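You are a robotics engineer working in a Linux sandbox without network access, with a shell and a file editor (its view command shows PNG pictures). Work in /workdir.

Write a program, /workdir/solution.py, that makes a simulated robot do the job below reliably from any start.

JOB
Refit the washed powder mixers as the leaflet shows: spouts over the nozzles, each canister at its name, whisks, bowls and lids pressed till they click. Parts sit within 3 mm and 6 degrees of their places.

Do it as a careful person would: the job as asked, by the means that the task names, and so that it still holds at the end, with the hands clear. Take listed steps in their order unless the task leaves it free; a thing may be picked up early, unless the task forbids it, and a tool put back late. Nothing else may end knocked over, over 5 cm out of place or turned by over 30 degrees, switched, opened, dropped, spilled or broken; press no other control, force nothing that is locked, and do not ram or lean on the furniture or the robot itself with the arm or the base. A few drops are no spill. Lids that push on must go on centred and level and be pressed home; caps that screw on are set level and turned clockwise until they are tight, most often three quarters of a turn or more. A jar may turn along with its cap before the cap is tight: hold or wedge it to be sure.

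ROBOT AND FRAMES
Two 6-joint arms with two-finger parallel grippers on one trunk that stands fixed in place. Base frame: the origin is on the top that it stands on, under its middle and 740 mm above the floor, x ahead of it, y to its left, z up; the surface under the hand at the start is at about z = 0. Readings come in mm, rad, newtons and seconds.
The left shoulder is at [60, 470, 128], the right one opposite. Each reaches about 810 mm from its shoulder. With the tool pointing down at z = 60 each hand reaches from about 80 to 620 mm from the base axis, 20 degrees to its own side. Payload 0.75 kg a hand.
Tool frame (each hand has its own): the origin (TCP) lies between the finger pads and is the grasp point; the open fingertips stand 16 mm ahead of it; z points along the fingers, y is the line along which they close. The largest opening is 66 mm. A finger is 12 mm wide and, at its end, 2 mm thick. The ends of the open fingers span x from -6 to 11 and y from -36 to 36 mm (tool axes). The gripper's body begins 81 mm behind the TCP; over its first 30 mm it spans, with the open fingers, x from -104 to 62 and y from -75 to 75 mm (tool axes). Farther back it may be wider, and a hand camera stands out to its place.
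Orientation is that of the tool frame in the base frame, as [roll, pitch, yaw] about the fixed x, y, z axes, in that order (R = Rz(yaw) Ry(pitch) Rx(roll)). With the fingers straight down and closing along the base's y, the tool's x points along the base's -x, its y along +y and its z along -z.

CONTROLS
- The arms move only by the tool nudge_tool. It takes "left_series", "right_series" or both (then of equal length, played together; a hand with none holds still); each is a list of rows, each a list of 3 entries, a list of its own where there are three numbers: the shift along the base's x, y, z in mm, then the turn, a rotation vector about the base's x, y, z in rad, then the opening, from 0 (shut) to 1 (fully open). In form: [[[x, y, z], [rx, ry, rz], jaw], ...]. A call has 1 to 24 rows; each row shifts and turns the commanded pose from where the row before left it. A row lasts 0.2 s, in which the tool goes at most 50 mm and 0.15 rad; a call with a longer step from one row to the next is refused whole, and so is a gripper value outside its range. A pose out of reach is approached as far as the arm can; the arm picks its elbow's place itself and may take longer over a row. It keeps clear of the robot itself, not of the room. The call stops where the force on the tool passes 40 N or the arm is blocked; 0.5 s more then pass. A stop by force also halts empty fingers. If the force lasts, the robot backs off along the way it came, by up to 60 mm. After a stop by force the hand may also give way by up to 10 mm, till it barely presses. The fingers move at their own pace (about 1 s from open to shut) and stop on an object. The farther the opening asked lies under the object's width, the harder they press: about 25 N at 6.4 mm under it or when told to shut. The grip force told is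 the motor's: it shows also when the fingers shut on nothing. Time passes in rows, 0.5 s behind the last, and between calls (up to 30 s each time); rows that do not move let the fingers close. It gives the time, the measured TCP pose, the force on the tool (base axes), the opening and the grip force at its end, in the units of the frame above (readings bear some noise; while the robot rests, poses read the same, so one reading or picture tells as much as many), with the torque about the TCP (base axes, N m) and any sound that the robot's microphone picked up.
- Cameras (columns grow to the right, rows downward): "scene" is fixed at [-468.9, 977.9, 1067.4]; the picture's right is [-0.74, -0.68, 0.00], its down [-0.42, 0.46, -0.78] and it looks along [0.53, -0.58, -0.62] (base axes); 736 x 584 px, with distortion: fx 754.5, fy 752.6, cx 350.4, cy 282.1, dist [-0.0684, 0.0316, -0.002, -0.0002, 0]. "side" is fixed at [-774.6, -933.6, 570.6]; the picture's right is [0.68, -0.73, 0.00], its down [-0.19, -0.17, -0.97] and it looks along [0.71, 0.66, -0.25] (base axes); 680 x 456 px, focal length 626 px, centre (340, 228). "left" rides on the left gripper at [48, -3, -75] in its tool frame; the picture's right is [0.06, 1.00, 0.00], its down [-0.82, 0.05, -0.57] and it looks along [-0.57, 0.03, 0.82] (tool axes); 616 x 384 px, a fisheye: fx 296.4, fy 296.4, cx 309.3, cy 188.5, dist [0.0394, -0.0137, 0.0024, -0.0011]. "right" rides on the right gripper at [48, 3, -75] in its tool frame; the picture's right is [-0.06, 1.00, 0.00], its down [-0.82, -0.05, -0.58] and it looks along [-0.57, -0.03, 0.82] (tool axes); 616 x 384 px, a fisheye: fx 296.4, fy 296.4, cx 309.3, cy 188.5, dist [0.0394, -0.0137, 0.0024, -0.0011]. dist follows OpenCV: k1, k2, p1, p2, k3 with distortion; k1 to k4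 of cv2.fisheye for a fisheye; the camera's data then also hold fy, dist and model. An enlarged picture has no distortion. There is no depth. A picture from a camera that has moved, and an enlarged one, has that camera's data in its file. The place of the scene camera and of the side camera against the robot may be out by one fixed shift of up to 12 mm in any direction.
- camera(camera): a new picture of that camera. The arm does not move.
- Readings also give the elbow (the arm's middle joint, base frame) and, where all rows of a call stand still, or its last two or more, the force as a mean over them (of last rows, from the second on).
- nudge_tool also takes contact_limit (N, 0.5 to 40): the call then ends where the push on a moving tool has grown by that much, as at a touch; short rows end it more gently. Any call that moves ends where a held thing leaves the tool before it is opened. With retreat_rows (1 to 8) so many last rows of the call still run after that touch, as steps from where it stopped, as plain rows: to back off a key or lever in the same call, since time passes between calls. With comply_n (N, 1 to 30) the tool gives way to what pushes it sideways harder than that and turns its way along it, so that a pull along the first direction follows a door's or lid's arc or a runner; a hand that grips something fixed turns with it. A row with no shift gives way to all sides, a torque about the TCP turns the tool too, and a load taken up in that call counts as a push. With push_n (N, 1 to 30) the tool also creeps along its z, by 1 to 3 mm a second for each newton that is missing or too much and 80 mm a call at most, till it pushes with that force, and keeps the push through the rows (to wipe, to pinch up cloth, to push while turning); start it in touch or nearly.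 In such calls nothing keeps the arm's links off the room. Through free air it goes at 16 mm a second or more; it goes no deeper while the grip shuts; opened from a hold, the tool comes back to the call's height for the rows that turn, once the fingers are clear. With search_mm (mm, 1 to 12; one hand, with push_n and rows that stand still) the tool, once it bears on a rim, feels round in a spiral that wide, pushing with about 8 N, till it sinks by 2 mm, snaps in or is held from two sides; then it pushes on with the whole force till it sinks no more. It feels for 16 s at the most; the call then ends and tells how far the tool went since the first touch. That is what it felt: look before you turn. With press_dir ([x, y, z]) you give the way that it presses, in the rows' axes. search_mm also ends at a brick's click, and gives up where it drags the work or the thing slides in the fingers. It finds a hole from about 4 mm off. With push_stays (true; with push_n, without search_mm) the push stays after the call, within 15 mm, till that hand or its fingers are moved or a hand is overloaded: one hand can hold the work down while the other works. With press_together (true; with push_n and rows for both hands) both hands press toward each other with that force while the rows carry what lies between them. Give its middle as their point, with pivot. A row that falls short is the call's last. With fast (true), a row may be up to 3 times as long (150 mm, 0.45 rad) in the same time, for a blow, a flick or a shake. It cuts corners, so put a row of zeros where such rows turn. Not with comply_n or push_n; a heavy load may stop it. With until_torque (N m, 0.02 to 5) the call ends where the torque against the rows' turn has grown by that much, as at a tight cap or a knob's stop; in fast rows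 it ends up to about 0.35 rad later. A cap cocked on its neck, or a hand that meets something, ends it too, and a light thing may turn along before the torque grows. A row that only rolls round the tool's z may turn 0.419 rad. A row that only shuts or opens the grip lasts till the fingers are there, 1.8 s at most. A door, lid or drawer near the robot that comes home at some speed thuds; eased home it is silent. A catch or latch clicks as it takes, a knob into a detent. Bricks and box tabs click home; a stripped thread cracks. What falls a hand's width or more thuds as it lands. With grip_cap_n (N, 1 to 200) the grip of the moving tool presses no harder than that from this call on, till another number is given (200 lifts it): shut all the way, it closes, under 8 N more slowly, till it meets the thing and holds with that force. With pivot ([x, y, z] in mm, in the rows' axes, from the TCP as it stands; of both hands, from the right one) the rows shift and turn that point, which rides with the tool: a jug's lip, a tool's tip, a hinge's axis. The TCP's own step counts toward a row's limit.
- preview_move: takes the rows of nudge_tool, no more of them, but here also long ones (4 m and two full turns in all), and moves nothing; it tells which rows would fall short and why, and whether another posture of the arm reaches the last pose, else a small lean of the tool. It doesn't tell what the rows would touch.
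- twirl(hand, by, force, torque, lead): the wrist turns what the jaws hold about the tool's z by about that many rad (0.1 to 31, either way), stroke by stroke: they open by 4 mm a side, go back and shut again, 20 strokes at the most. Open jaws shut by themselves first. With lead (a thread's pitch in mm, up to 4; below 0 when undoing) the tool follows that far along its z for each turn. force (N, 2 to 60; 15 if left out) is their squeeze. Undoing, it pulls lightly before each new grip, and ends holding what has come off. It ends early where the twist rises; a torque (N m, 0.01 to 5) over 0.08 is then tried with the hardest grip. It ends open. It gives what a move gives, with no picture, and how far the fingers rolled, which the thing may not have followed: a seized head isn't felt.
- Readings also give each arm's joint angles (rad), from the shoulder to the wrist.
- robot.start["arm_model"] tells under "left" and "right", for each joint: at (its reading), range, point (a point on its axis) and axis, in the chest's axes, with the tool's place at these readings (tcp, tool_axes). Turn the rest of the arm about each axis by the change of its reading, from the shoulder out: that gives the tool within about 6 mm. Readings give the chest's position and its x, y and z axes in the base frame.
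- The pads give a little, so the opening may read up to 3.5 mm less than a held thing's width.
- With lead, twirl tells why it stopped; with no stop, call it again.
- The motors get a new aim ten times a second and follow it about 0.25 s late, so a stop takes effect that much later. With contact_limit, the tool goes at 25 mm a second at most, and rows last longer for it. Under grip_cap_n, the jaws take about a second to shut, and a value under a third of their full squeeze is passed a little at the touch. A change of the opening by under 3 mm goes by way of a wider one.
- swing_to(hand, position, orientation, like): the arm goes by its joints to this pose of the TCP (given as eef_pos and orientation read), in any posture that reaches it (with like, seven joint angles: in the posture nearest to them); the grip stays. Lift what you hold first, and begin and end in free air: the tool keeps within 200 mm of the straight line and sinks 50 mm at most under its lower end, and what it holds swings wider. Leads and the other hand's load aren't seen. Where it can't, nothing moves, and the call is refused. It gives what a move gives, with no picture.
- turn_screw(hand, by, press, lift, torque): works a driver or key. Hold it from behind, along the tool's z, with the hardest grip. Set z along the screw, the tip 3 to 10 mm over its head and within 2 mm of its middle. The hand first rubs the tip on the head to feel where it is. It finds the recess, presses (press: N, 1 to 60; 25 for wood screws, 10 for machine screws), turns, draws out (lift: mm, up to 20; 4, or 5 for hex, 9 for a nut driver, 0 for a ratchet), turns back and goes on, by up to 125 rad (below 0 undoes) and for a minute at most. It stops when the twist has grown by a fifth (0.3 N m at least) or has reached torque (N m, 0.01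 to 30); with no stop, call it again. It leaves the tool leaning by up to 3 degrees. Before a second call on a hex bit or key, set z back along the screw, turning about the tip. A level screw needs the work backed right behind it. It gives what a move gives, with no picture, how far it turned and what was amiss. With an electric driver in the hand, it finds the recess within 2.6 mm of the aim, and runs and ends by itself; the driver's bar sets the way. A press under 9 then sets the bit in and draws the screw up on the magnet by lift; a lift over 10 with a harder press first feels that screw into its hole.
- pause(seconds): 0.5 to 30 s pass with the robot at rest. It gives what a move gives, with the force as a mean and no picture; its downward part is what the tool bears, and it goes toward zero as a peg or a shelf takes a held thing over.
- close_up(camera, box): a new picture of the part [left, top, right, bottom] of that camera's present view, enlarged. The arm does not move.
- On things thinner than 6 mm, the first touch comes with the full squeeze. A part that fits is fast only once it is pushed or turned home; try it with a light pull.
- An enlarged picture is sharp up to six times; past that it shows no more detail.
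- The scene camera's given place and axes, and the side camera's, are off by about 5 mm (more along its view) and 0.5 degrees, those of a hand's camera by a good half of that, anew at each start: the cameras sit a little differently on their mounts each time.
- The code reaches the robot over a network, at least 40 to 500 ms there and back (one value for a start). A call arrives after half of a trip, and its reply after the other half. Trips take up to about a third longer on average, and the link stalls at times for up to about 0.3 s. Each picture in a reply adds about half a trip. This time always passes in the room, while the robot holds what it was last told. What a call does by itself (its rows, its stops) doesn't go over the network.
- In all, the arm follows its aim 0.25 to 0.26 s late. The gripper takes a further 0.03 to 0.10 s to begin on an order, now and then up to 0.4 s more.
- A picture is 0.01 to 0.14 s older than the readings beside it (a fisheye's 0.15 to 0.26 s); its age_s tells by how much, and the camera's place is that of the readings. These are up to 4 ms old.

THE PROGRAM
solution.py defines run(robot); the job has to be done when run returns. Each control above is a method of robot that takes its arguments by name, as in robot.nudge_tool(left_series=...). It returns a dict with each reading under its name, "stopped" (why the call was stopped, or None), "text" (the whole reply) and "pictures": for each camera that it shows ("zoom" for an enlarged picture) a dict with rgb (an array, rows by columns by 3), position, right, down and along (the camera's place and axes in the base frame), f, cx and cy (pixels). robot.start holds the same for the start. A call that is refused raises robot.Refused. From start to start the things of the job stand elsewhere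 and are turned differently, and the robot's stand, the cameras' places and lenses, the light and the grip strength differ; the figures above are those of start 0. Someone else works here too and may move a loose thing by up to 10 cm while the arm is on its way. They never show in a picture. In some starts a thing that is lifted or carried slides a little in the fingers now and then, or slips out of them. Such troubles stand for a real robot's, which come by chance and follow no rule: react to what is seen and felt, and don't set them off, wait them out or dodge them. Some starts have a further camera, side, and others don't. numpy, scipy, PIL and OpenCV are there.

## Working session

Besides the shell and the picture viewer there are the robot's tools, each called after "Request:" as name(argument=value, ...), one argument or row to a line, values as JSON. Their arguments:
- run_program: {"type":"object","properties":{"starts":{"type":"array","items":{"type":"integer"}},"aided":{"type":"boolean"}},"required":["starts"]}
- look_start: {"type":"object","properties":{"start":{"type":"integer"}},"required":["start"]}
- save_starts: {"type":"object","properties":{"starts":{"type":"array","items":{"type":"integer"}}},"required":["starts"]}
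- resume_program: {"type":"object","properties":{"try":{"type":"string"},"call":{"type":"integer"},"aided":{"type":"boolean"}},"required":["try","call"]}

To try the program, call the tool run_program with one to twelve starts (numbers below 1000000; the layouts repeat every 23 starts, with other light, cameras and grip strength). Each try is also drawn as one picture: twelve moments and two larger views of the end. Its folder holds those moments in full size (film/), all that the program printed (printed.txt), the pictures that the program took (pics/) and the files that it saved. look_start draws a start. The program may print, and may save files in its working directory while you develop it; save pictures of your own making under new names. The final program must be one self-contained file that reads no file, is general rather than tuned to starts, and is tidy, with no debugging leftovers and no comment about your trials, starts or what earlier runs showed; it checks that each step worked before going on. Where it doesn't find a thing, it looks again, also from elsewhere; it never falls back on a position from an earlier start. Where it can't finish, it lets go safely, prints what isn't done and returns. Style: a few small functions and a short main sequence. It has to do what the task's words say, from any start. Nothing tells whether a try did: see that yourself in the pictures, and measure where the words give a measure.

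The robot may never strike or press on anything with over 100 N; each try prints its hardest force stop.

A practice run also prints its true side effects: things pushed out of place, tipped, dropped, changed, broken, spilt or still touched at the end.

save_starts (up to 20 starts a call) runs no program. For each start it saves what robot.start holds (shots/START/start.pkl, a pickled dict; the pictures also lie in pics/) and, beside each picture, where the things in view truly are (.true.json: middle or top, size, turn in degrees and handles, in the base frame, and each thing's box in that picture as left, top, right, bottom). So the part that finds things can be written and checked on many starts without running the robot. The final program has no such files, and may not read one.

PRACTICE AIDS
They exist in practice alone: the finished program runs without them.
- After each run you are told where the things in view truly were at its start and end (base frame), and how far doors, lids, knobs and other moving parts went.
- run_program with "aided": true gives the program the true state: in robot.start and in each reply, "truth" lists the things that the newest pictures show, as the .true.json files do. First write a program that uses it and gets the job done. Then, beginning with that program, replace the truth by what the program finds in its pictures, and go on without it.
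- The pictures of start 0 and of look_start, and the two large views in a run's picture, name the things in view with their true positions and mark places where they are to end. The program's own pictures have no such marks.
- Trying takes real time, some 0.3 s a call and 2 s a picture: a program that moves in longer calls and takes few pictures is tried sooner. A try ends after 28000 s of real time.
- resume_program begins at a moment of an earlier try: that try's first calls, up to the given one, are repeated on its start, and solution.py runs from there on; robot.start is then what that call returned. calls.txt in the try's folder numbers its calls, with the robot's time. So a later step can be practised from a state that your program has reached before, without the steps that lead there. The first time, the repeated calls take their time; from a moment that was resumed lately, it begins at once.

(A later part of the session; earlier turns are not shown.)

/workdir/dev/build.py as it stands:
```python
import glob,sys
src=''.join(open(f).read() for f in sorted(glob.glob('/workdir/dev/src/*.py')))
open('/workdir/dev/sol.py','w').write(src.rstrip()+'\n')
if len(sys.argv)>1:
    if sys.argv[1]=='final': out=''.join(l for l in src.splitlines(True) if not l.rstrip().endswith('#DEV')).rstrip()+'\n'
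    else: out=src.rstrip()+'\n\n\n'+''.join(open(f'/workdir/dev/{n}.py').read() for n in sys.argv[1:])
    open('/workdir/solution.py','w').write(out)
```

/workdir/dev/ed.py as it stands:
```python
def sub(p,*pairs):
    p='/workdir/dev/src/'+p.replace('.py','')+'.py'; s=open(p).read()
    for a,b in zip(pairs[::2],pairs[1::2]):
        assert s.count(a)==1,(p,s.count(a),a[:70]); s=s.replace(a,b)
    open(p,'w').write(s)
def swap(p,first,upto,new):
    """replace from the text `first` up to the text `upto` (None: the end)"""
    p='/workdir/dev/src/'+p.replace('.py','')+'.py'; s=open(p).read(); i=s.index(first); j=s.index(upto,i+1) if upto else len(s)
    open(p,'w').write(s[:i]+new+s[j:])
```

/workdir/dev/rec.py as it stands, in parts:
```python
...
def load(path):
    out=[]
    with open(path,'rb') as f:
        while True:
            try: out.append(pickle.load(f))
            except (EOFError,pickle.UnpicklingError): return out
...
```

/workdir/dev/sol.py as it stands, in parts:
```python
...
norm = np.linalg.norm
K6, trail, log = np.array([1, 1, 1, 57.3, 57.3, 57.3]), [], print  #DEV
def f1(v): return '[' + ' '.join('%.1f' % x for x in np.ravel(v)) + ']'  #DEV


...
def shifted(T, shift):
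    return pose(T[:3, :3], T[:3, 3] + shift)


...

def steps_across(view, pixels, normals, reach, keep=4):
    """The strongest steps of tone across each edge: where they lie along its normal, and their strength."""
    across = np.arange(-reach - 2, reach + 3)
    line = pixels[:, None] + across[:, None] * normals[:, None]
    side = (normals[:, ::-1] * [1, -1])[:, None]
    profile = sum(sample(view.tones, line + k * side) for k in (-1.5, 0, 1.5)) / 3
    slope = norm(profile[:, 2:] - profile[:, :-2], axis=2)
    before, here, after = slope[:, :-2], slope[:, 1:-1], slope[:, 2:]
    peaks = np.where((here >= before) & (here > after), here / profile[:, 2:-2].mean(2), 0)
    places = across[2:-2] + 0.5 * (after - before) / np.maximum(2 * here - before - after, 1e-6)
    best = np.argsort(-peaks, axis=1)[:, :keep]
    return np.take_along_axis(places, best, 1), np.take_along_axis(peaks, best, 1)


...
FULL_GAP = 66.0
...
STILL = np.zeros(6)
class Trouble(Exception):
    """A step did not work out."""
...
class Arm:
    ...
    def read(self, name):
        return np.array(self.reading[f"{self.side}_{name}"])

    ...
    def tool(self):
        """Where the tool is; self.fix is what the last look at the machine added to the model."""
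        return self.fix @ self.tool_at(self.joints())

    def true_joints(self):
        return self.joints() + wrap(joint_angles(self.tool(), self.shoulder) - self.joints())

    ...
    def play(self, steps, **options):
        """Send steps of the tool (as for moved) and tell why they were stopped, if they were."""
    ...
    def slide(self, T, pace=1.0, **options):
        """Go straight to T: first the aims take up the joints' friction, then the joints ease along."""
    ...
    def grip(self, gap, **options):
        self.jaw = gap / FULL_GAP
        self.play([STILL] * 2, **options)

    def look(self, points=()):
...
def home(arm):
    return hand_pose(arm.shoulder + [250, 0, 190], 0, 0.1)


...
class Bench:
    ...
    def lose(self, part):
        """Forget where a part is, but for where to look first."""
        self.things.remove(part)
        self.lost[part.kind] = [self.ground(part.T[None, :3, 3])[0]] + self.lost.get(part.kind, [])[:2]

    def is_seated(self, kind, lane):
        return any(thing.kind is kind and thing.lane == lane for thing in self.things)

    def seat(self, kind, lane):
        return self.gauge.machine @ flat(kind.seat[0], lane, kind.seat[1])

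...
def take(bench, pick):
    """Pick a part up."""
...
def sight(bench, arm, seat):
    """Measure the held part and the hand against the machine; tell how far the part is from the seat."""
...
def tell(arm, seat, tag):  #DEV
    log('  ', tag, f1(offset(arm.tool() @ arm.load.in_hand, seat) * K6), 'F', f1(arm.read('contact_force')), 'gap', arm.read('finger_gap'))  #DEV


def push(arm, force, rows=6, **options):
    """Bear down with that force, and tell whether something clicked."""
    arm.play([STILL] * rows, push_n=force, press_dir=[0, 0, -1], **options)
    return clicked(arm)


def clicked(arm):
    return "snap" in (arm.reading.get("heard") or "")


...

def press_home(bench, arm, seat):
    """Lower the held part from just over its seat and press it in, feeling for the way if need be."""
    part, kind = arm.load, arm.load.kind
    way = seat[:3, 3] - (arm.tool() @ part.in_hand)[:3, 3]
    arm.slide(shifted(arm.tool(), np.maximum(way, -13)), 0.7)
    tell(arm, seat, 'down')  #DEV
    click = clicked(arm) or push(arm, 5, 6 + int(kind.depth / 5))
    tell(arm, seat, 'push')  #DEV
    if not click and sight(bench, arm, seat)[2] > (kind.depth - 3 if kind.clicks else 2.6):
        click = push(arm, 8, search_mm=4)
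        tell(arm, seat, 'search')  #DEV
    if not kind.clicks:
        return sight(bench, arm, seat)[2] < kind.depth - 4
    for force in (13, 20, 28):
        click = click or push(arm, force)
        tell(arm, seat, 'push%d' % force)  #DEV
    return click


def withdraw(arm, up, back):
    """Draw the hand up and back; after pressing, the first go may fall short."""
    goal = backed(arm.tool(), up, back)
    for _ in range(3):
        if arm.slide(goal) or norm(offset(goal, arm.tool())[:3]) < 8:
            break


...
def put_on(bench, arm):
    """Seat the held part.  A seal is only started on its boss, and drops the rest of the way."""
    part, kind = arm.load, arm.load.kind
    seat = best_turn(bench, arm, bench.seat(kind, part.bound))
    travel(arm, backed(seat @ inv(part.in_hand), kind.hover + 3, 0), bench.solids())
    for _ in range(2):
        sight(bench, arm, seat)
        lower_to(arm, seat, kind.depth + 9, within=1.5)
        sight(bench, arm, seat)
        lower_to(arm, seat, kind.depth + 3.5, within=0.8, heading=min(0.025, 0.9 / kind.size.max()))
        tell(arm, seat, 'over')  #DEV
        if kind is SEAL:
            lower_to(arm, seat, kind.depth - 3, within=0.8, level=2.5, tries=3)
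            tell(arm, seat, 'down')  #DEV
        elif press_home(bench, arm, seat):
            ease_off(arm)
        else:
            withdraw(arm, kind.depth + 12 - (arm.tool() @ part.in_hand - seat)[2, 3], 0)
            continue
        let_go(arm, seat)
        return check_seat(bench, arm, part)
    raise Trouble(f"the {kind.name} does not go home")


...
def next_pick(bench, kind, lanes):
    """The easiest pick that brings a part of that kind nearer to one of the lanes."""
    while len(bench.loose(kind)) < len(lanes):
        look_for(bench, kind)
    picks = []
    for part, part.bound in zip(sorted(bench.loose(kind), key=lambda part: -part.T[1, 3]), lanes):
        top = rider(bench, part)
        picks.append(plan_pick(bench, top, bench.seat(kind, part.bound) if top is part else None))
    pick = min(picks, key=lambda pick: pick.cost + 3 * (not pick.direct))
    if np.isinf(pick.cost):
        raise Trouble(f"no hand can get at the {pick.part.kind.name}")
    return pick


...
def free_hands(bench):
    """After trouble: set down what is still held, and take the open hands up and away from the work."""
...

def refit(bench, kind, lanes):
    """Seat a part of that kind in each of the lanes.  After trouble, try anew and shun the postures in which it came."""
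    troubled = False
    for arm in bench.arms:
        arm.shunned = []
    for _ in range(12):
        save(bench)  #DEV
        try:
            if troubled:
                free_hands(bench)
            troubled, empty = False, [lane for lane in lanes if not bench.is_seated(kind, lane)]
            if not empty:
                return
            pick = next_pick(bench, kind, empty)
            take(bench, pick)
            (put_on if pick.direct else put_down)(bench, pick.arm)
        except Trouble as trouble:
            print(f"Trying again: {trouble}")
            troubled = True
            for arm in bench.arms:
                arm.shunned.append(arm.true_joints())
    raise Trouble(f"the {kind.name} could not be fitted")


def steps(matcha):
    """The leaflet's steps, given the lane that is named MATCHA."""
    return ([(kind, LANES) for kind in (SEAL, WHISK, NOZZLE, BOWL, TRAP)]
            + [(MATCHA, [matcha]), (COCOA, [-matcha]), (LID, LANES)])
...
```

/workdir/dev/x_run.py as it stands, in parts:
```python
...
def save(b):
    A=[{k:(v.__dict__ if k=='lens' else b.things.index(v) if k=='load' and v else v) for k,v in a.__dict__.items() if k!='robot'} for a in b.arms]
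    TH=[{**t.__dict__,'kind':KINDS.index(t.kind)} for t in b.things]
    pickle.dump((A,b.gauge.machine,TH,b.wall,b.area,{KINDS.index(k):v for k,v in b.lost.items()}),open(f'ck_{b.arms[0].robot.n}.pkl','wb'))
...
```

```bash
cd /workdir; python3 - <<'E'
import glob,re,numpy as np
rows={}
for f in sorted(glob.glob('runs/02[2-8]_start*/log.txt')):
    k=None; cur=None
    for l in open(f):
        m=re.match(r'TAKE (\w+)',l)
        if m: k=m[1]
        m=re.match(r'\s+(over|down|push|search|push13|push20|push28|open) \[([^\]]*)\]',l)
        if m:
            v=np.array(m[2].split(),float)
            if m[1]=='over': cur={'f':f,'click':None}; rows.setdefault(k,[]).append(cur)
            if cur is not None: cur.setdefault(m[1],v)
            if m[1]=='open': cur=None
        if 'HEARD' in l and 'snap' in l and cur is not None and cur['click'] is None: cur['click']=list(cur)[-1]
from collections import Counter
for k,R in rows.items():
    R=[r for r in R if 'down' in r]; d=np.array([np.hypot(*r['down'][:2]) for r in R]); o=np.array([np.hypot(*r['over'][:2]) for r in R])
    print(k,len(R),'over',np.percentile(o,[50,90,100]).round(1),'down',np.percentile(d,[50,90,100]).round(1),'search',sum('search' in r for r in R),'fail',sum('open' not in r for r in R),dict(Counter(r['click'] for r in R)))
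for k in ('lid','bowl','whisk','steam','matcha','cocoa','nozzle'):
  for r in rows[k]:
    if 'down' in r and ('open' not in r or (k=='lid' and 'search' in r)): print(k,r['f'][5:17],'over',r['over'][:3],'down',r['down'][:3],'push',r.get('push',np.zeros(3))[:3],'srch',r.get('search',np.zeros(5))[:5],r['click'])
E
```

```text
seal 69 over [0.5 0.8 1.7] down [0.7 1.8 3. ] search 17 fail 0 {None: 69}
whisk 70 over [0.5 1.3 3.1] down [0.5 1.2 2.1] search 12 fail 0 {'push': 60, 'search': 2, 'push13': 6, 'over': 1, 'push20': 1}
nozzle 76 over [0.5 1.1 2.3] down [1.1 3.5 9.8] search 21 fail 6 {None: 76}
bowl 67 over [0.6 1.7 3. ] down [0.9 2.5 5.6] search 2 fail 1 {'down': 52, 'search': 1, 'push': 8, 'push13': 3, 'over': 1, None: 1, 'push20': 1}
steam 64 over [0.6 1.2 1.7] down [0.6 1.  1.5] search 10 fail 0 {None: 64}
matcha 31 over [  0.8   2.5 194. ] down [  0.6   2.5 187.6] search 4 fail 1 {None: 31}
cocoa 27 over [  0.5   1.6 268. ] down [  0.7   1.6 232.3] search 4 fail 0 {None: 27}
lid 91 over [ 0.7  2.1 83.6] down [ 0.9  2.6 78.9] search 14 fail 29 {'down': 25, 'push': 24, 'push13': 1, None: 41}
lid 022_start29/ over [-0.2  0.2  9.6] down [ 0.8 -1.4  8.3] push [ 1.  -1.1  7.1] srch [ 2.  -0.6 -0.6 -1.7 -2. ] push
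lid 022_start29/ over [ 57.6 -60.6 111.4] down [ 55.5 -56.1 108.3] push [ 56.9 -53.8 101.4] srch [ 59.6 -51.1  97.8 -45.8  -5.2] None
lid 022_start29/ over [ 48.5 -39.5  80.8] down [ 44.3 -38.7  84.7] push [ 44.2 -38.3  83.1] srch [ 44.5 -33.4  75.8 -39.4  -2.2] None
lid 022_start29/ over [ 37.6 -34.6  74.2] down [ 36.9 -35.4  74.2] push [ 36.6 -35.4  73.7] srch [ 37.7 -31.8  71.3 -37.    0. ] None
lid 022_start39/ over [-0.1  0.3 10.2] down [-1.3  1.   5.9] push [-1.4  1.6  5.4] srch [-1.6  0.8 -1.1  2.3 -1.3] push
lid 022_start45/ over [-0.   0.4  9.8] down [-0.6 -0.9 -2. ] push [ -1.2  -0.7 -20.4] srch [0. 0. 0. 0. 0.] None
lid 022_start45/ over [-0.1 -0.8  7.1] down [ 0.1 -0.2  2. ] push [ -0.4  -0.4 -18.5] srch [0. 0. 0. 0. 0.] None
lid 024_start37/ over [-0.2  1.6 10.5] down [ 0.1 -0.9 -0.4] push [ -0.1  -2.3 -21.3] srch [0. 0. 0. 0. 0.] None
lid 024_start37/ over [0.9 0.  8.8] down [-0.3  0.   0.2] push [ -0.6  -0.8 -20.6] srch [0. 0. 0. 0. 0.] None
lid 024_start37/ over [-0.6  0.2 10.9] down [2.7 1.7 0.6] push [  2.    1.3 -20.6] srch [0. 0. 0. 0. 0.] None
lid 024_start37/ over [-0.7 -0.6  8.6] down [ 0.4 -0.6 -1.9] push [  0.3  -0.2 -27. ] srch [0. 0. 0. 0. 0.] None
lid 024_start37/ over [ 1.4  1.1 12.8] down [ 0.6  0.7 -0.2] push [  0.2   0.4 -21. ] srch [0. 0. 0. 0. 0.] None
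lid 024_start37/ over [0.4 0.2 9.4] down [0.6 1.6 0.5] push [ -1.2   1.4 -20.6] srch [0. 0. 0. 0. 0.] None
lid 024_start37/ over [ 0.5  1.5 12.5] down [-0.1 -2.  -2. ] push [ -1.1  -2.  -23.3] srch [0. 0. 0. 0. 0.] None
lid 024_start37/ over [ 0.6  2.1 13.9] down [ 0.9 -0.7 -1.5] push [ -0.7  -0.7 -24. ] srch [0. 0. 0. 0. 0.] None
lid 024_start37/ over [ 0.7 -0.1  9.5] down [-0.1 -1.   0.4] push [ -0.7  -1.4 -20.5] srch [0. 0. 0. 0. 0.] None
lid 024_start37/ over [-0.1 -2.5 11. ] down [ 0.7  0.5 -2.1] push [  0.9   0.5 -31.7] srch [0. 0. 0. 0. 0.] None
lid 024_start37/ over [ 0.3  0.7 10.7] down [ 0.5 -0.3  0.2] push [ -0.2   0.2 -21.4] srch [0. 0. 0. 0. 0.] None
lid 024_start37/ over [-0.4  0.1  8.5] down [ 0.  -0.4 -0.9] push [ -1.1   0.3 -22.5] srch [0. 0. 0. 0. 0.] None
lid 024_start37/ over [ 0.2 -0.1 10.1] down [-0.4  1.4  1.4] push [ -0.7   1.5 -20.2] srch [0. 0. 0. 0. 0.] None
lid 024_start37/ over [-1.1 -1.2  8.4] down [-0.2  1.7  1.9] push [  0.3   2.8 -23.2] srch [0. 0. 0. 0. 0.] None
lid 024_start37/ over [-0.  -0.7  9.5] down [ 2.6  1.7 -0.3] push [  1.6   1.3 -21.6] srch [0. 0. 0. 0. 0.] None
lid 024_start37/ over [-0.6 -0.4 13. ] down [0.1 0.4 1.8] push [ -0.5   0.  -20.6] srch [0. 0. 0. 0. 0.] None
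lid 024_start37/ over [-1.6 -1.4 10.7] down [0.1 0.3 2.1] push [ -0.2   0.5 -20.8] srch [0. 0. 0. 0. 0.] None
lid 024_start37/ over [-0.1  0.4 10.1] down [-1.7  1.2  2.3] push [ -2.7   0.8 -19. ] srch [0. 0. 0. 0. 0.] None
lid 024_start37/ over [ 1.1  1.4 13. ] down [-0.2 -1.5 -3.9] push [ -1.2  -0.6 -25.3] srch [0. 0. 0. 0. 0.] None
lid 024_start37/ over [-0.3 -0.9  7.4] down [0.4 0.8 1.7] push [  0.4   1.8 -20.4] srch [0. 0. 0. 0. 0.] None
lid 024_start37/ over [-1.5  1.5 10.8] down [ 0.2 -1.  -2.2] push [  0.3  -1.1 -23.2] srch [0. 0. 0. 0. 0.] None
lid 025_start58/ over [-0.5 -0.1  8.2] down [-0.2  0.   4.1] push [0.4 0.1 0.3] srch [0. 0. 0. 0. 0.] None
lid 025_start60/ over [-0.1 -0.6 11.3] down [ 0.5 -0.3  5.3] push [ 0.7 -0.1  4.8] srch [ 0.2  1.7  5.9 -1.4 -1.1] push
lid 025_start67/ over [ 0.7 -0.1  9.2] down [-0.2 -2.2  7.2] push [-0.4 -2.1  6.7] srch [-0.3 -1.3 -0.  -1.6 -1.6] push
lid 025_start72/ over [-0.5 -0.4 10.8] down [0.3 2.2 6.1] push [0.2 1.9 5.1] srch [ 1.2 -0.2 -1.2  2.5 -3.1] push
lid 028_start105 over [ 0.2  0.3 10.6] down [1.1 0.3 8. ] push [0.9 0.3 7.9] srch [ 3.6 -8.7  3.6 -2.6 -1. ] None
lid 028_start108 over [ 1.2 -2.8 12.7] down [2.7 0.6 4.9] push [2.7 0.6 3.1] srch [0. 0. 0. 0. 0.] None
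lid 028_start108 over [ 0.2  0.7 12.4] down [-0.8  2.2  5.7] push [-0.4  2.3  5.5] srch [-0.1 -4.8  0.9  3.4 -1.2] push
lid 028_start109 over [-0.6  0.9 10.8] down [0.5 2.6 6.7] push [0.3 2.2 6.3] srch [ 4.1  3.2 -2.7  2.  -1.3] push
lid 028_start110 over [-0.5 -0.5  7.4] down [0.6 1.1 6.4] push [0.9 1.  6. ] srch [ 0.6 -1.3 -0.7  1.4 -1.2] push
lid 028_start114 over [-0.2  0.2  8.9] down [-2.5 -0.6  6. ] push [-3.9 -0.7  6.1] srch [-3.9  0.3  3.5  2.4  0.4] None
lid 028_start114 over [-0.  -1.2  8.4] down [0.7 2.1 6.4] push [0.8 2.6 5.6] srch [ 0.8  7.1  3.2  2.7 -1.2] None
bowl 025_start67/ over [-0.7  0.1 11.3] down [ 1.4 -0.8  2.4] push [ 2.  -1.8  1.3] srch [0. 0. 0. 0. 0.] None
matcha 022_start31/ over [11.8 21.9 24.4] down [-11.6 -13.8  -6.8] push [ -8.6 -16.4  -7.3] srch [0. 0. 0. 0. 0.] None
nozzle 025_start52/ over [ 0.2 -0.2 25.3] down [ 0.7  1.  20.1] push [ 0.7  1.2 20.1] srch [ 0.9 -0.7 16.9  3.7 -3.8] None
nozzle 025_start54/ over [-0.  -1.8 23.1] down [ 2.9  2.9 20.7] push [ 2.7  2.8 20.7] srch [ 2.4 -1.4 19.   0.8 -0.6] None
nozzle 025_start62/ over [-0.3 -0.4 25.6] down [ 0.6  1.7 21.2] push [ 0.4  2.2 21.2] srch [-7.7 -0.5 16.6 -0.9 -4.1] None
nozzle 028_start109 over [-0.2 -0.7 24.3] down [ 2.7  2.2 20.2] push [ 2.7  2.1 20.3] srch [-5.2  1.  16.6 -0.8  0. ] None
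nozzle 028_start110 over [-0.8 -1.4 22.7] down [ 3.2  3.6 20.9] push [ 3.2  3.5 20.9] srch [-5.1  1.9 15.5 -0.2 -0.9] None
nozzle 028_start111 over [ 0.4  0.  24.2] down [ 2.4  3.4 21.5] push [ 2.5  3.5 21.5] srch [-4.6  1.2 17.1  0.5  0.6] None
```

```bash
cd /workdir; export OMP_NUM_THREADS=1 OPENBLAS_NUM_THREADS=1; cat > /tmp/e6.py <<'E'
from ed import *
sub('e_arm','''        self.jaw = gap / FULL_GAP
        self.play([STILL] * 2, **options)
''','''        """Open or shut the jaws, and wait till they are there or on the load."""
        self.jaw = gap / FULL_GAP
        for _ in range(3):
            self.play([STILL] * 2, **options)
            if gap - 3 < self.read("finger_gap") < max(gap, self.load.width if self.load else 0) + 3:
                break
''')
swap('m_work','def press_home','def withdraw','''def press_home(bench, arm, seat, leeway):
    """Lower the held part from just over its seat and press it in; tell whether it went home.  If it comes down
    on the rim, it feels for the way, but only within the leeway (mm), and is never pressed hard off centre."""
    part, kind = arm.load, arm.load.kind
    way = seat[:3, 3] - (arm.tool() @ part.in_hand)[:3, 3]
    arm.slide(shifted(arm.tool(), np.maximum(way, -13)), 0.7)
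    tell(arm, seat, 'down')  #DEV
    if clicked(arm) or push(arm, 5, 6 + int(kind.depth / 5)):
        return True
    tell(arm, seat, 'push')  #DEV
    miss = sight(bench, arm, seat)
    if miss[2] > (kind.depth - 3 if kind.clicks else 2.6):
        if norm(miss[:2]) > leeway:
            return False
        if push(arm, 8, search_mm=4):
            return True
        tell(arm, seat, 'search')  #DEV
        miss = sight(bench, arm, seat)
    log('   miss', f1(miss * K6))  #DEV
    if kind.clicks:
        return norm(miss[:2]) < 3.2 and miss[2] > -5 and any(push(arm, force) for force in (13, 20, 28))
    return miss[2] < kind.depth - 4


''')
sub('m_work','''    for _ in range(2):
        sight(bench, arm, seat)
''','''    for leeway in (1.8, 1.8, 3, 5):
        sight(bench, arm, seat)
''','elif press_home(bench, arm, seat):','elif press_home(bench, arm, seat, leeway):')
sub('n_main','''    if np.isinf(pick.cost):
''','''    if np.isinf(pick.cost):
        bench.lose(pick.part)
''')
swap('n_main','def refit','def steps','''def refit(bench, kind, lanes):
    """Seat a part of that kind in each of the lanes.  After trouble, try anew and shun the postures in which it came."""
    troubles, troubled = [], False
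    for arm in bench.arms:
        arm.shunned = []
    for _ in range(16):
        save(bench)  #DEV
        try:
            if troubled:
                free_hands(bench)
            troubled, empty = False, [lane for lane in lanes if not bench.is_seated(kind, lane)]
            if not empty:
                return
            pick = next_pick(bench, kind, empty)
            take(bench, pick)
            (put_on if pick.direct else put_down)(bench, pick.arm)
        except Trouble as trouble:
            troubles, troubled = troubles + [str(trouble)], True
            if troubles.count(str(trouble)) > 4:
                raise
            print(f"Trying again: {trouble}")
            for arm in bench.arms:
                arm.shunned.append(arm.true_joints())
    raise Trouble(f"the {kind.name} could not be fitted")


''')
E
PYTHONPATH=$PYTHONPATH:dev python3 /tmp/e6.py; python3 dev/build.py x_run; python3 - <<'E'
import glob,re,numpy as np
# lateral miss of parts that needed more than the first push and then clicked
for f in sorted(glob.glob('/workdir/runs/02[58]_start*/log.txt')):
    L=open(f).read().split('\n')
    for i,l in enumerate(L):
        if 'snap' in l and L[i+1].strip().startswith(('push13','push20','push28')):
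            j=i-1
            while not re.match(r'\s+(push|search)',L[j]): j-=1
            print(f[14:26],[x for x in L[:i] if x.startswith('TAKE')][-1].split()[1],L[j].strip()[:45],'|',L[j+1].strip()[:50],'|',L[j+2].strip()[:50])
E
```

```text
025_start47/ whisk push [0.1 -0.1 6.0 -0.2 -0.0 -0.1] F [-1.2 1. | held 104 sup 0.78 113 [-0.6 0.1 -0.0 0.6 1.7 -0.2] | mach sup 0.81 687 [-0.1 -0.2 -0.2 -0.0 0.1 0.1]
025_start47/ whisk push [-0.9 0.3 4.8 0.7 -0.3 0.2] F [1.1 1.8 7 | held 147 sup 0.80 117 [-0.0 -0.0 0.0 -0.1 0.1 0.1] | mach sup 0.83 640 [0.2 -0.1 0.0 0.0 -0.1 0.0]
025_start52/ whisk push [0.8 -0.2 5.2 -0.5 -0.1 -0.4] F [-1.3 0. | held 103 sup 0.79 118 [-1.1 0.2 0.2 0.9 3.0 -0.0]  | mach sup 0.88 627 [0.2 -0.1 0.0 0.0 -0.0 -0.0]
025_start52/ whisk push [0.2 0.1 5.1 0.2 -0.1 -0.3] F [1.1 1.4 7 | held 125 sup 0.72 119 [-0.4 0.0 -0.3 0.6 2.3 0.5]  | mach sup 0.83 648 [-0.5 0.0 0.1 -0.0 -0.1 0.1]
025_start54/ whisk push13 [-0.6 -0.3 3.0 -0.1 3.7 -0.3] F [-2.9  | HEARD 128 snap | push20 [-1.1 -0.2 1.9 -0.6 3.4 -0.5] F [-4.6 5.0 2
025_start54/ whisk push [-0.2 0.2 4.5 -0.2 0.6 -0.2] F [-1.6 -1. | held 153 sup 0.75 121 [-0.1 -0.1 -0.0 0.0 0.3 0.4] | mach sup 0.85 431 [-0.2 0.0 0.4 -0.1 0.0 -0.1]
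025_start55/ whisk push [0.9 0.6 5.1 0.3 -0.5 -0.3] F [0.4 0.6 7 | held 114 sup 0.80 117 [-0.1 0.1 0.1 0.4 0.5 0.1] 2 | mach sup 0.79 573 [-1.2 -0.8 0.4 0.3 -0.1 0.5]
025_start55/ whisk push [0.0 -0.3 5.8 0.4 0.3 -0.6] F [-1.9 -3.5 | held 138 sup 0.80 105 [-0.0 -0.0 -0.2 0.5 0.4 -0.0 | mach sup 0.74 546 [-0.0 -0.0 0.2 0.1 -0.1 -0.1]
025_start58/ whisk push [-0.1 -0.0 5.3 -0.2 0.6 0.3] F [-1.0 0.4 | held 109 sup 0.78 114 [0.1 -0.0 -0.1 -0.0 0.5 0.1] | mach sup 0.89 685 [-0.2 0.0 -0.1 -0.1 -0.0 -0.1]
025_start58/ whisk push [-0.1 -0.0 5.0 -0.3 -0.7 -0.1] F [-2.5 3 | held 135 sup 0.76 103 [-0.1 0.1 -0.4 0.6 -1.5 0.1] | mach sup 0.80 551 [0.3 0.1 -0.0 0.0 -0.1 -0.1]
025_start59/ whisk push [0.0 0.1 5.0 0.2 0.4 0.1] F [-0.9 1.5 7. | held 103 sup 0.70 87 [0.0 -0.2 -0.8 -0.1 -0.0 -0.1 | mach sup 0.83 550 [0.1 0.2 -0.1 -0.1 0.1 0.1]
025_start59/ whisk push [-0.6 -0.5 5.8 -0.2 -0.2 -0.1] F [-2.0 4 | held 146 sup 0.75 110 [-0.1 0.1 0.2 0.3 0.2 -0.2]  | mach sup 0.82 638 [0.2 0.2 -0.1 -0.0 0.1 0.1]
025_start60/ whisk search [-1.6 0.3 2.7 -1.7 3.6 -0.1] F [-0.3 - | HEARD 97 snap | push13 [-1.9 -0.3 2.0 -1.9 3.6 -0.2] F [-1.6 -4.0 
025_start60/ whisk push [-0.1 -0.2 5.7 -0.6 -0.1 0.1] F [0.3 -2. | held 138 sup 0.73 111 [-0.6 -0.0 0.5 -0.3 0.6 -0.3 | mach sup 0.85 504 [-0.1 0.3 0.1 -0.0 -0.2 0.0]
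025_start60/ lid push [0.5 0.0 1.7 1.1 -1.4 0.1] F [2.3 7.3 7. | held 453 sup 0.94 137 [-0.7 -0.1 -0.7 -0.4 -0.9 0. | mach sup 0.63 721 [0.2 -0.1 -0.4 0.1 -0.1 -0.1]
025_start62/ whisk push [0.6 0.3 5.5 -0.1 -0.3 -0.2] F [-1.3 0.2 | held 91 sup 0.76 117 [-0.5 -0.0 0.3 -0.2 0.8 0.0]  | mach sup 0.85 635 [-0.6 -0.3 -0.2 -0.0 -0.2 0.0]
025_start62/ whisk push [0.3 0.6 4.7 -0.3 0.2 -0.2] F [1.0 -3.1  | held 115 sup 0.75 102 [-0.1 -0.1 -0.2 -0.6 2.7 0.1 | mach sup 0.77 637 [-0.3 -0.6 -0.8 0.3 0.4 -0.4]
025_start65/ whisk push [0.2 -0.2 5.1 0.4 -0.1 0.0] F [0.2 1.4 5 | held 91 sup 0.77 125 [-0.2 0.1 0.1 0.2 1.0 0.1] 2  | mach sup 0.76 581 [-0.3 0.3 0.2 -0.1 0.5 -0.3]
025_start65/ whisk push [0.3 0.0 5.0 -0.1 -0.6 -0.6] F [0.2 -1.4 | held 124 sup 0.84 97 [-0.2 -0.1 -1.4 -0.5 -0.7 0.2 | mach sup 0.82 477 [-0.1 0.2 0.2 -0.0 -0.0 -0.1]
025_start67/ whisk push [-0.4 0.2 5.6 0.2 0.2 0.1] F [-1.3 1.5 6 | held 100 sup 0.76 120 [-0.5 0.0 0.6 -0.4 1.0 -0.0] | mach sup 0.85 636 [0.3 -0.1 0.2 -0.0 -0.1 0.0]
025_start67/ whisk push13 [-1.3 -0.2 2.8 -0.9 4.1 -0.0] F [-0.4  | HEARD 146 snap | push20 [-1.8 -0.7 -1.4 -1.0 3.9 -0.2] F [-2.8 3.2 
025_start67/ lid push [0.7 0.6 2.5 1.7 -0.9 0.0] F [3.6 4.6 6. | held 555 sup 0.90 192 [-0.0 -0.1 0.2 -0.3 -0.1 -0. | mach sup 0.66 747 [0.3 0.0 0.9 -0.2 0.1 -0.0]
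025_start68/ whisk push [-0.1 0.2 4.9 -0.7 0.0 -0.1] F [-0.5 1.0 | held 120 sup 0.78 114 [-0.2 0.1 0.1 0.1 1.6 -0.1]  | mach sup 0.89 584 [-0.0 -0.1 -0.0 -0.1 -0.0 -0.0]
025_start68/ whisk push [-0.1 0.2 4.9 -0.3 -0.4 0.3] F [-0.7 1.1 | held 145 sup 0.83 103 [0.1 0.1 0.4 0.1 0.4 0.1] 2  | mach sup 0.84 511 [0.0 -0.3 -0.0 0.1 -0.0 0.0]
025_start68/ bowl push [2.0 0.9 5.9 0.8 -1.2 0.1] F [3.1 4.5 6. | held 228 sup 0.68 315 [-1.5 -0.5 -0.6 -0.6 2.1 -0. | spout sup 0.88 22 turn -0.0
025_start68/ lid push [0.2 -0.8 0.9 1.0 -0.2 -0.3] F [5.3 5.7  | held 505 sup 0.87 194 [-0.0 -0.1 0.1 0.0 -0.1 0.1] | mach sup 0.70 837 [-0.1 -0.1 0.1 -0.0 -0.1 -0.0]
025_start72/ whisk push [0.1 0.3 5.9 -0.6 0.2 -0.1] F [-3.1 4.3  | held 116 sup 0.76 101 [-0.0 0.1 0.0 -0.3 1.1 -0.0] | mach sup 0.76 501 [0.1 -0.2 0.1 -0.0 -0.1 -0.1]
025_start72/ whisk push [-0.3 -0.2 4.3 0.1 -0.2 -0.0] F [-0.6 1. | held 140 sup 0.79 88 [0.0 -0.1 1.1 0.4 0.6 0.2] 2  | mach sup 0.85 476 [0.4 -0.1 0.2 0.0 -0.1 0.0]
025_start72/ bowl push [1.4 -2.0 7.1 -0.3 -0.4 -0.1] F [1.1 -0. | held 262 sup 0.66 301 [-1.8 1.2 0.1 1.3 1.9 1.3] 2 | spout sup 0.90 15 turn -0.0
028_start104 whisk push [1.2 0.2 5.5 -0.2 -0.5 -0.1] F [-1.7 1.0 | held 119 sup 0.78 99 [-0.5 -0.1 0.7 -0.3 -0.3 0.0] | mach sup 0.73 530 [-0.3 0.2 0.1 0.0 -0.1 -0.1]
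028_start105 whisk push [-0.2 0.4 3.4 0.2 0.6 0.1] F [-0.3 -1.0  | held 97 sup 0.76 100 [0.0 0.1 2.1 -1.4 1.1 0.7] 2  | mach sup 0.79 547 [0.0 -0.3 0.1 -0.0 -0.1 0.1]
028_start105 whisk push20 [-1.5 -0.5 2.2 -0.5 5.7 -0.4] F [-4.9  | HEARD 141 snap | push28 [-1.4 -0.5 -2.4 -0.7 5.5 -0.7] F [-5.3 9.2 
028_start105 bowl push13 [0.7 0.5 5.0 -0.6 1.8 -0.9] F [0.2 -0. | HEARD 222 snap | push20 [-2.1 -0.2 -1.3 -0.5 1.9 -0.8] F [-1.9 -2.1
028_start105 bowl push [0.6 -1.0 5.5 -0.4 -0.8 0.0] F [0.2 0.3  | held 266 sup 0.73 307 [-0.8 0.6 -0.2 0.6 0.8 0.6]  | spout own 20 sup 0.84 20 turn -0.2
028_start105 lid push [-0.4 -0.5 2.0 1.2 -1.0 -0.3] F [5.4 5.5 | held 450 sup 0.88 193 [0.1 -0.2 -0.0 -0.3 0.1 0.2] | mach sup 0.66 847 [-0.1 -0.6 -0.6 0.1 0.0 -0.1]
028_start106 whisk push [-0.4 -0.2 5.2 0.2 0.2 -0.2] F [-2.8 2.6 | held 89 sup 0.75 116 [0.0 0.0 0.0 0.1 0.2 0.1] 2 g | mach sup 0.87 502 [0.3 0.0 0.2 0.2 0.2 0.1]
028_start106 whisk push [-0.2 0.4 5.9 0.4 -0.1 0.2] F [1.1 0.0 7 | held 129 sup 0.75 113 [-0.5 0.0 0.3 -0.1 1.1 -0.0] | mach sup 0.80 487 [0.1 -0.3 -0.1 0.0 0.2 0.0]
028_start106 lid push [0.0 1.8 2.4 -1.3 -0.6 -0.3] F [4.8 -5.4 | held 380 sup 0.82 131 [0.0 0.0 -0.1 0.2 -0.2 -0.3] | mach sup 0.62 623 [0.3 -0.5 -0.3 0.1 -0.0 0.1]
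028_start107 whisk push [-0.8 -0.0 5.9 -0.5 -0.0 -0.2] F [-0.5 - | held 99 sup 0.75 110 [-0.2 -0.0 0.2 0.2 0.1 0.2] 2 | mach sup 0.83 613 [0.4 0.0 -0.1 0.0 -0.1 0.0]
028_start107 whisk push [-1.0 -0.3 5.1 -0.4 0.4 0.4] F [-0.1 -2. | held 129 sup 0.74 105 [0.7 -0.1 0.8 -2.5 -5.2 -0.1 | mach sup 0.91 402 [0.4 0.1 -0.0 0.0 -0.1 0.1]
028_start107 lid push [0.6 -0.5 0.7 1.1 -0.8 -0.2] F [4.4 6.4  | held 394 sup 0.81 138 [-0.1 -0.1 -0.0 -0.2 0.3 -0. | mach sup 0.53 696 [0.2 -0.0 0.2 -0.1 -0.1 0.0]
028_start107 lid push [1.4 -0.7 1.9 -1.0 -0.7 -0.1] F [-0.5 0. | held 422 sup 0.90 192 [-0.0 0.3 0.1 0.9 0.0 0.1] 2 | mach sup 0.71 941 [0.2 -0.2 0.1 0.2 0.1 0.1]
028_start108 whisk push [0.5 -0.2 6.8 -0.7 0.1 -0.3] F [-2.5 3.3 | held 106 sup 0.40 111 [-2.5 0.1 0.2 -0.2 -2.6 0.0] | mach sup 0.78 322 [0.3 0.1 -0.4 -0.0 0.1 0.1]
028_start108 whisk push [0.5 0.3 4.3 0.1 -0.2 -0.0] F [-0.5 0.6  | held 131 sup 0.78 100 [0.1 0.0 0.1 -0.2 -2.0 0.3]  | mach sup 0.67 532 [-0.2 0.1 -0.0 -0.1 0.0 0.1]
028_start109 whisk push [0.1 -1.2 4.0 -1.3 -0.6 -0.4] F [1.9 -7. | held 118 sup 0.79 83 [-0.3 0.1 -0.3 1.9 2.7 -0.0]  | mach sup 0.89 363 [0.2 0.3 -0.1 0.3 0.2 0.0]
028_start109 lid push [-0.9 0.3 3.6 -1.5 -1.0 0.1] F [4.2 -4.3 | held 412 sup 0.86 192 [0.1 -0.4 -0.6 -0.8 0.5 -0.2 | mach sup 0.72 880 [0.5 -0.0 -0.7 -0.2 0.1 -0.2]
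028_start110 bowl push13 [3.2 0.9 4.5 1.4 0.9 0.6] F [0.0 -0.5  | HEARD 248 snap | push20 [-1.0 1.0 -3.6 1.7 0.9 0.7] F [-4.8 -3.3 19
028_start111 whisk push [-0.2 0.1 5.6 0.3 0.2 -0.1] F [-1.5 -2.4 | held 128 sup 0.79 120 [-0.1 -0.1 -0.3 0.1 1.2 -0.1 | mach sup 0.85 657 [-0.1 0.1 0.1 0.1 -0.1 0.1]
028_start111 bowl push20 [4.4 1.9 -0.5 1.9 -0.8 0.0] F [-3.9 -3 | HEARD 263 snap | push28 [9.3 2.2 -25.1 2.1 -0.3 -0.5] F [0.1 -1.6 1
028_start112 whisk push [0.3 0.6 5.5 -0.3 0.2 -0.1] F [-0.6 0.9  | held 92 sup 0.77 111 [0.4 -0.0 0.3 0.4 -2.7 0.1] 2 | mach sup 0.85 595 [-1.1 -0.8 0.6 0.5 0.3 0.8]
028_start112 whisk push [-0.0 0.4 4.9 -0.9 -0.0 -0.1] F [1.3 -2. | held 119 sup 0.82 103 [0.2 -0.0 0.2 -0.1 -1.2 0.1] | mach sup 0.74 478 [-0.1 0.2 0.0 -0.0 -0.1 0.2]
028_start112 lid push [1.2 1.5 2.2 -1.0 -1.3 0.2] F [3.6 -4.9  | held 369 sup 0.81 133 [0.2 0.2 -0.1 0.4 0.4 -0.2]  | mach sup 0.61 644 [0.4 -0.2 -0.3 0.1 -0.1 -0.1]
028_start113 whisk push [-0.6 0.1 4.9 -0.1 -0.4 0.5] F [-0.1 1.0 | held 102 sup 0.79 112 [-0.2 0.0 0.1 0.8 -0.4 0.1]  | mach sup 0.80 737 [0.3 0.1 0.0 -0.1 -0.1 -0.1]
028_start114 whisk push13 [-0.2 0.1 4.4 -0.6 2.4 0.1] F [-1.3 1. | HEARD 100 snap | push20 [-1.3 -0.2 -0.5 -0.8 2.1 0.1] F [-2.1 5.7 1
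028_start114 whisk push [0.7 0.1 5.6 -0.8 -0.1 0.1] F [-0.9 1.8  | held 122 sup 0.85 96 [0.1 0.1 0.9 -0.9 -0.4 0.4] 2 | mach sup 0.75 548 [-0.6 0.0 -0.3 0.0 -0.1 0.0]
028_start114 bowl push [2.5 0.2 5.0 0.5 -0.2 -0.0] F [1.9 2.0 7 | held 196 sup 0.77 309 [-2.9 0.1 0.2 0.1 3.5 0.8] 2 | spout own 23 sup 0.94 23 turn 0.1
028_start115 whisk push13 [0.1 -0.4 3.3 0.6 -0.1 -0.3] F [-5.9 3 | HEARD 113 snap | push20 [0.2 -0.3 -1.9 0.4 -0.3 -0.4] F [-8.4 6.9 1
028_start115 whisk push [-0.1 -0.2 5.7 -0.2 0.3 0.2] F [-2.6 3.4 | held 139 sup 0.78 115 [-0.2 0.0 0.3 0.1 0.4 -0.1]  | mach sup 0.82 664 [-0.5 0.3 -0.1 -0.1 -0.1 -0.2]
```

```bash
cd /workdir; ls; wc -l dev/src/*.py; ls runs | tail -5
```

```text
dev
pics
runs
shots
solution.py
start0
  107 dev/src/a_geom.py
  128 dev/src/b_shape.py
   61 dev/src/c_models.py
  128 dev/src/d_view.py
  187 dev/src/e_arm.py
   76 dev/src/f_gauge.py
  198 dev/src/g_room.py
   30 dev/src/h_start.py
  135 dev/src/i_kinds.py
  126 dev/src/j_plan.py
   72 dev/src/k_bench.py
  218 dev/src/l_find.py
  111 dev/src/l_survey.py
  274 dev/src/m_work.py
  116 dev/src/n_main.py
 1967 total
028_start111
028_start112
028_start113
028_start114
028_start115
```

```bash
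cd /workdir; export OMP_NUM_THREADS=1 OPENBLAS_NUM_THREADS=1; python3 dev/build.py x_run; wc solution.py; python3 -c "import ast;ast.parse(open('solution.py').read())"; df -h /workdir | tail -1; du -sh runs
```

```text
  1999  13106 100676 solution.py
/dev/vda        252G   17G   65G  21% /
15G	runs
```

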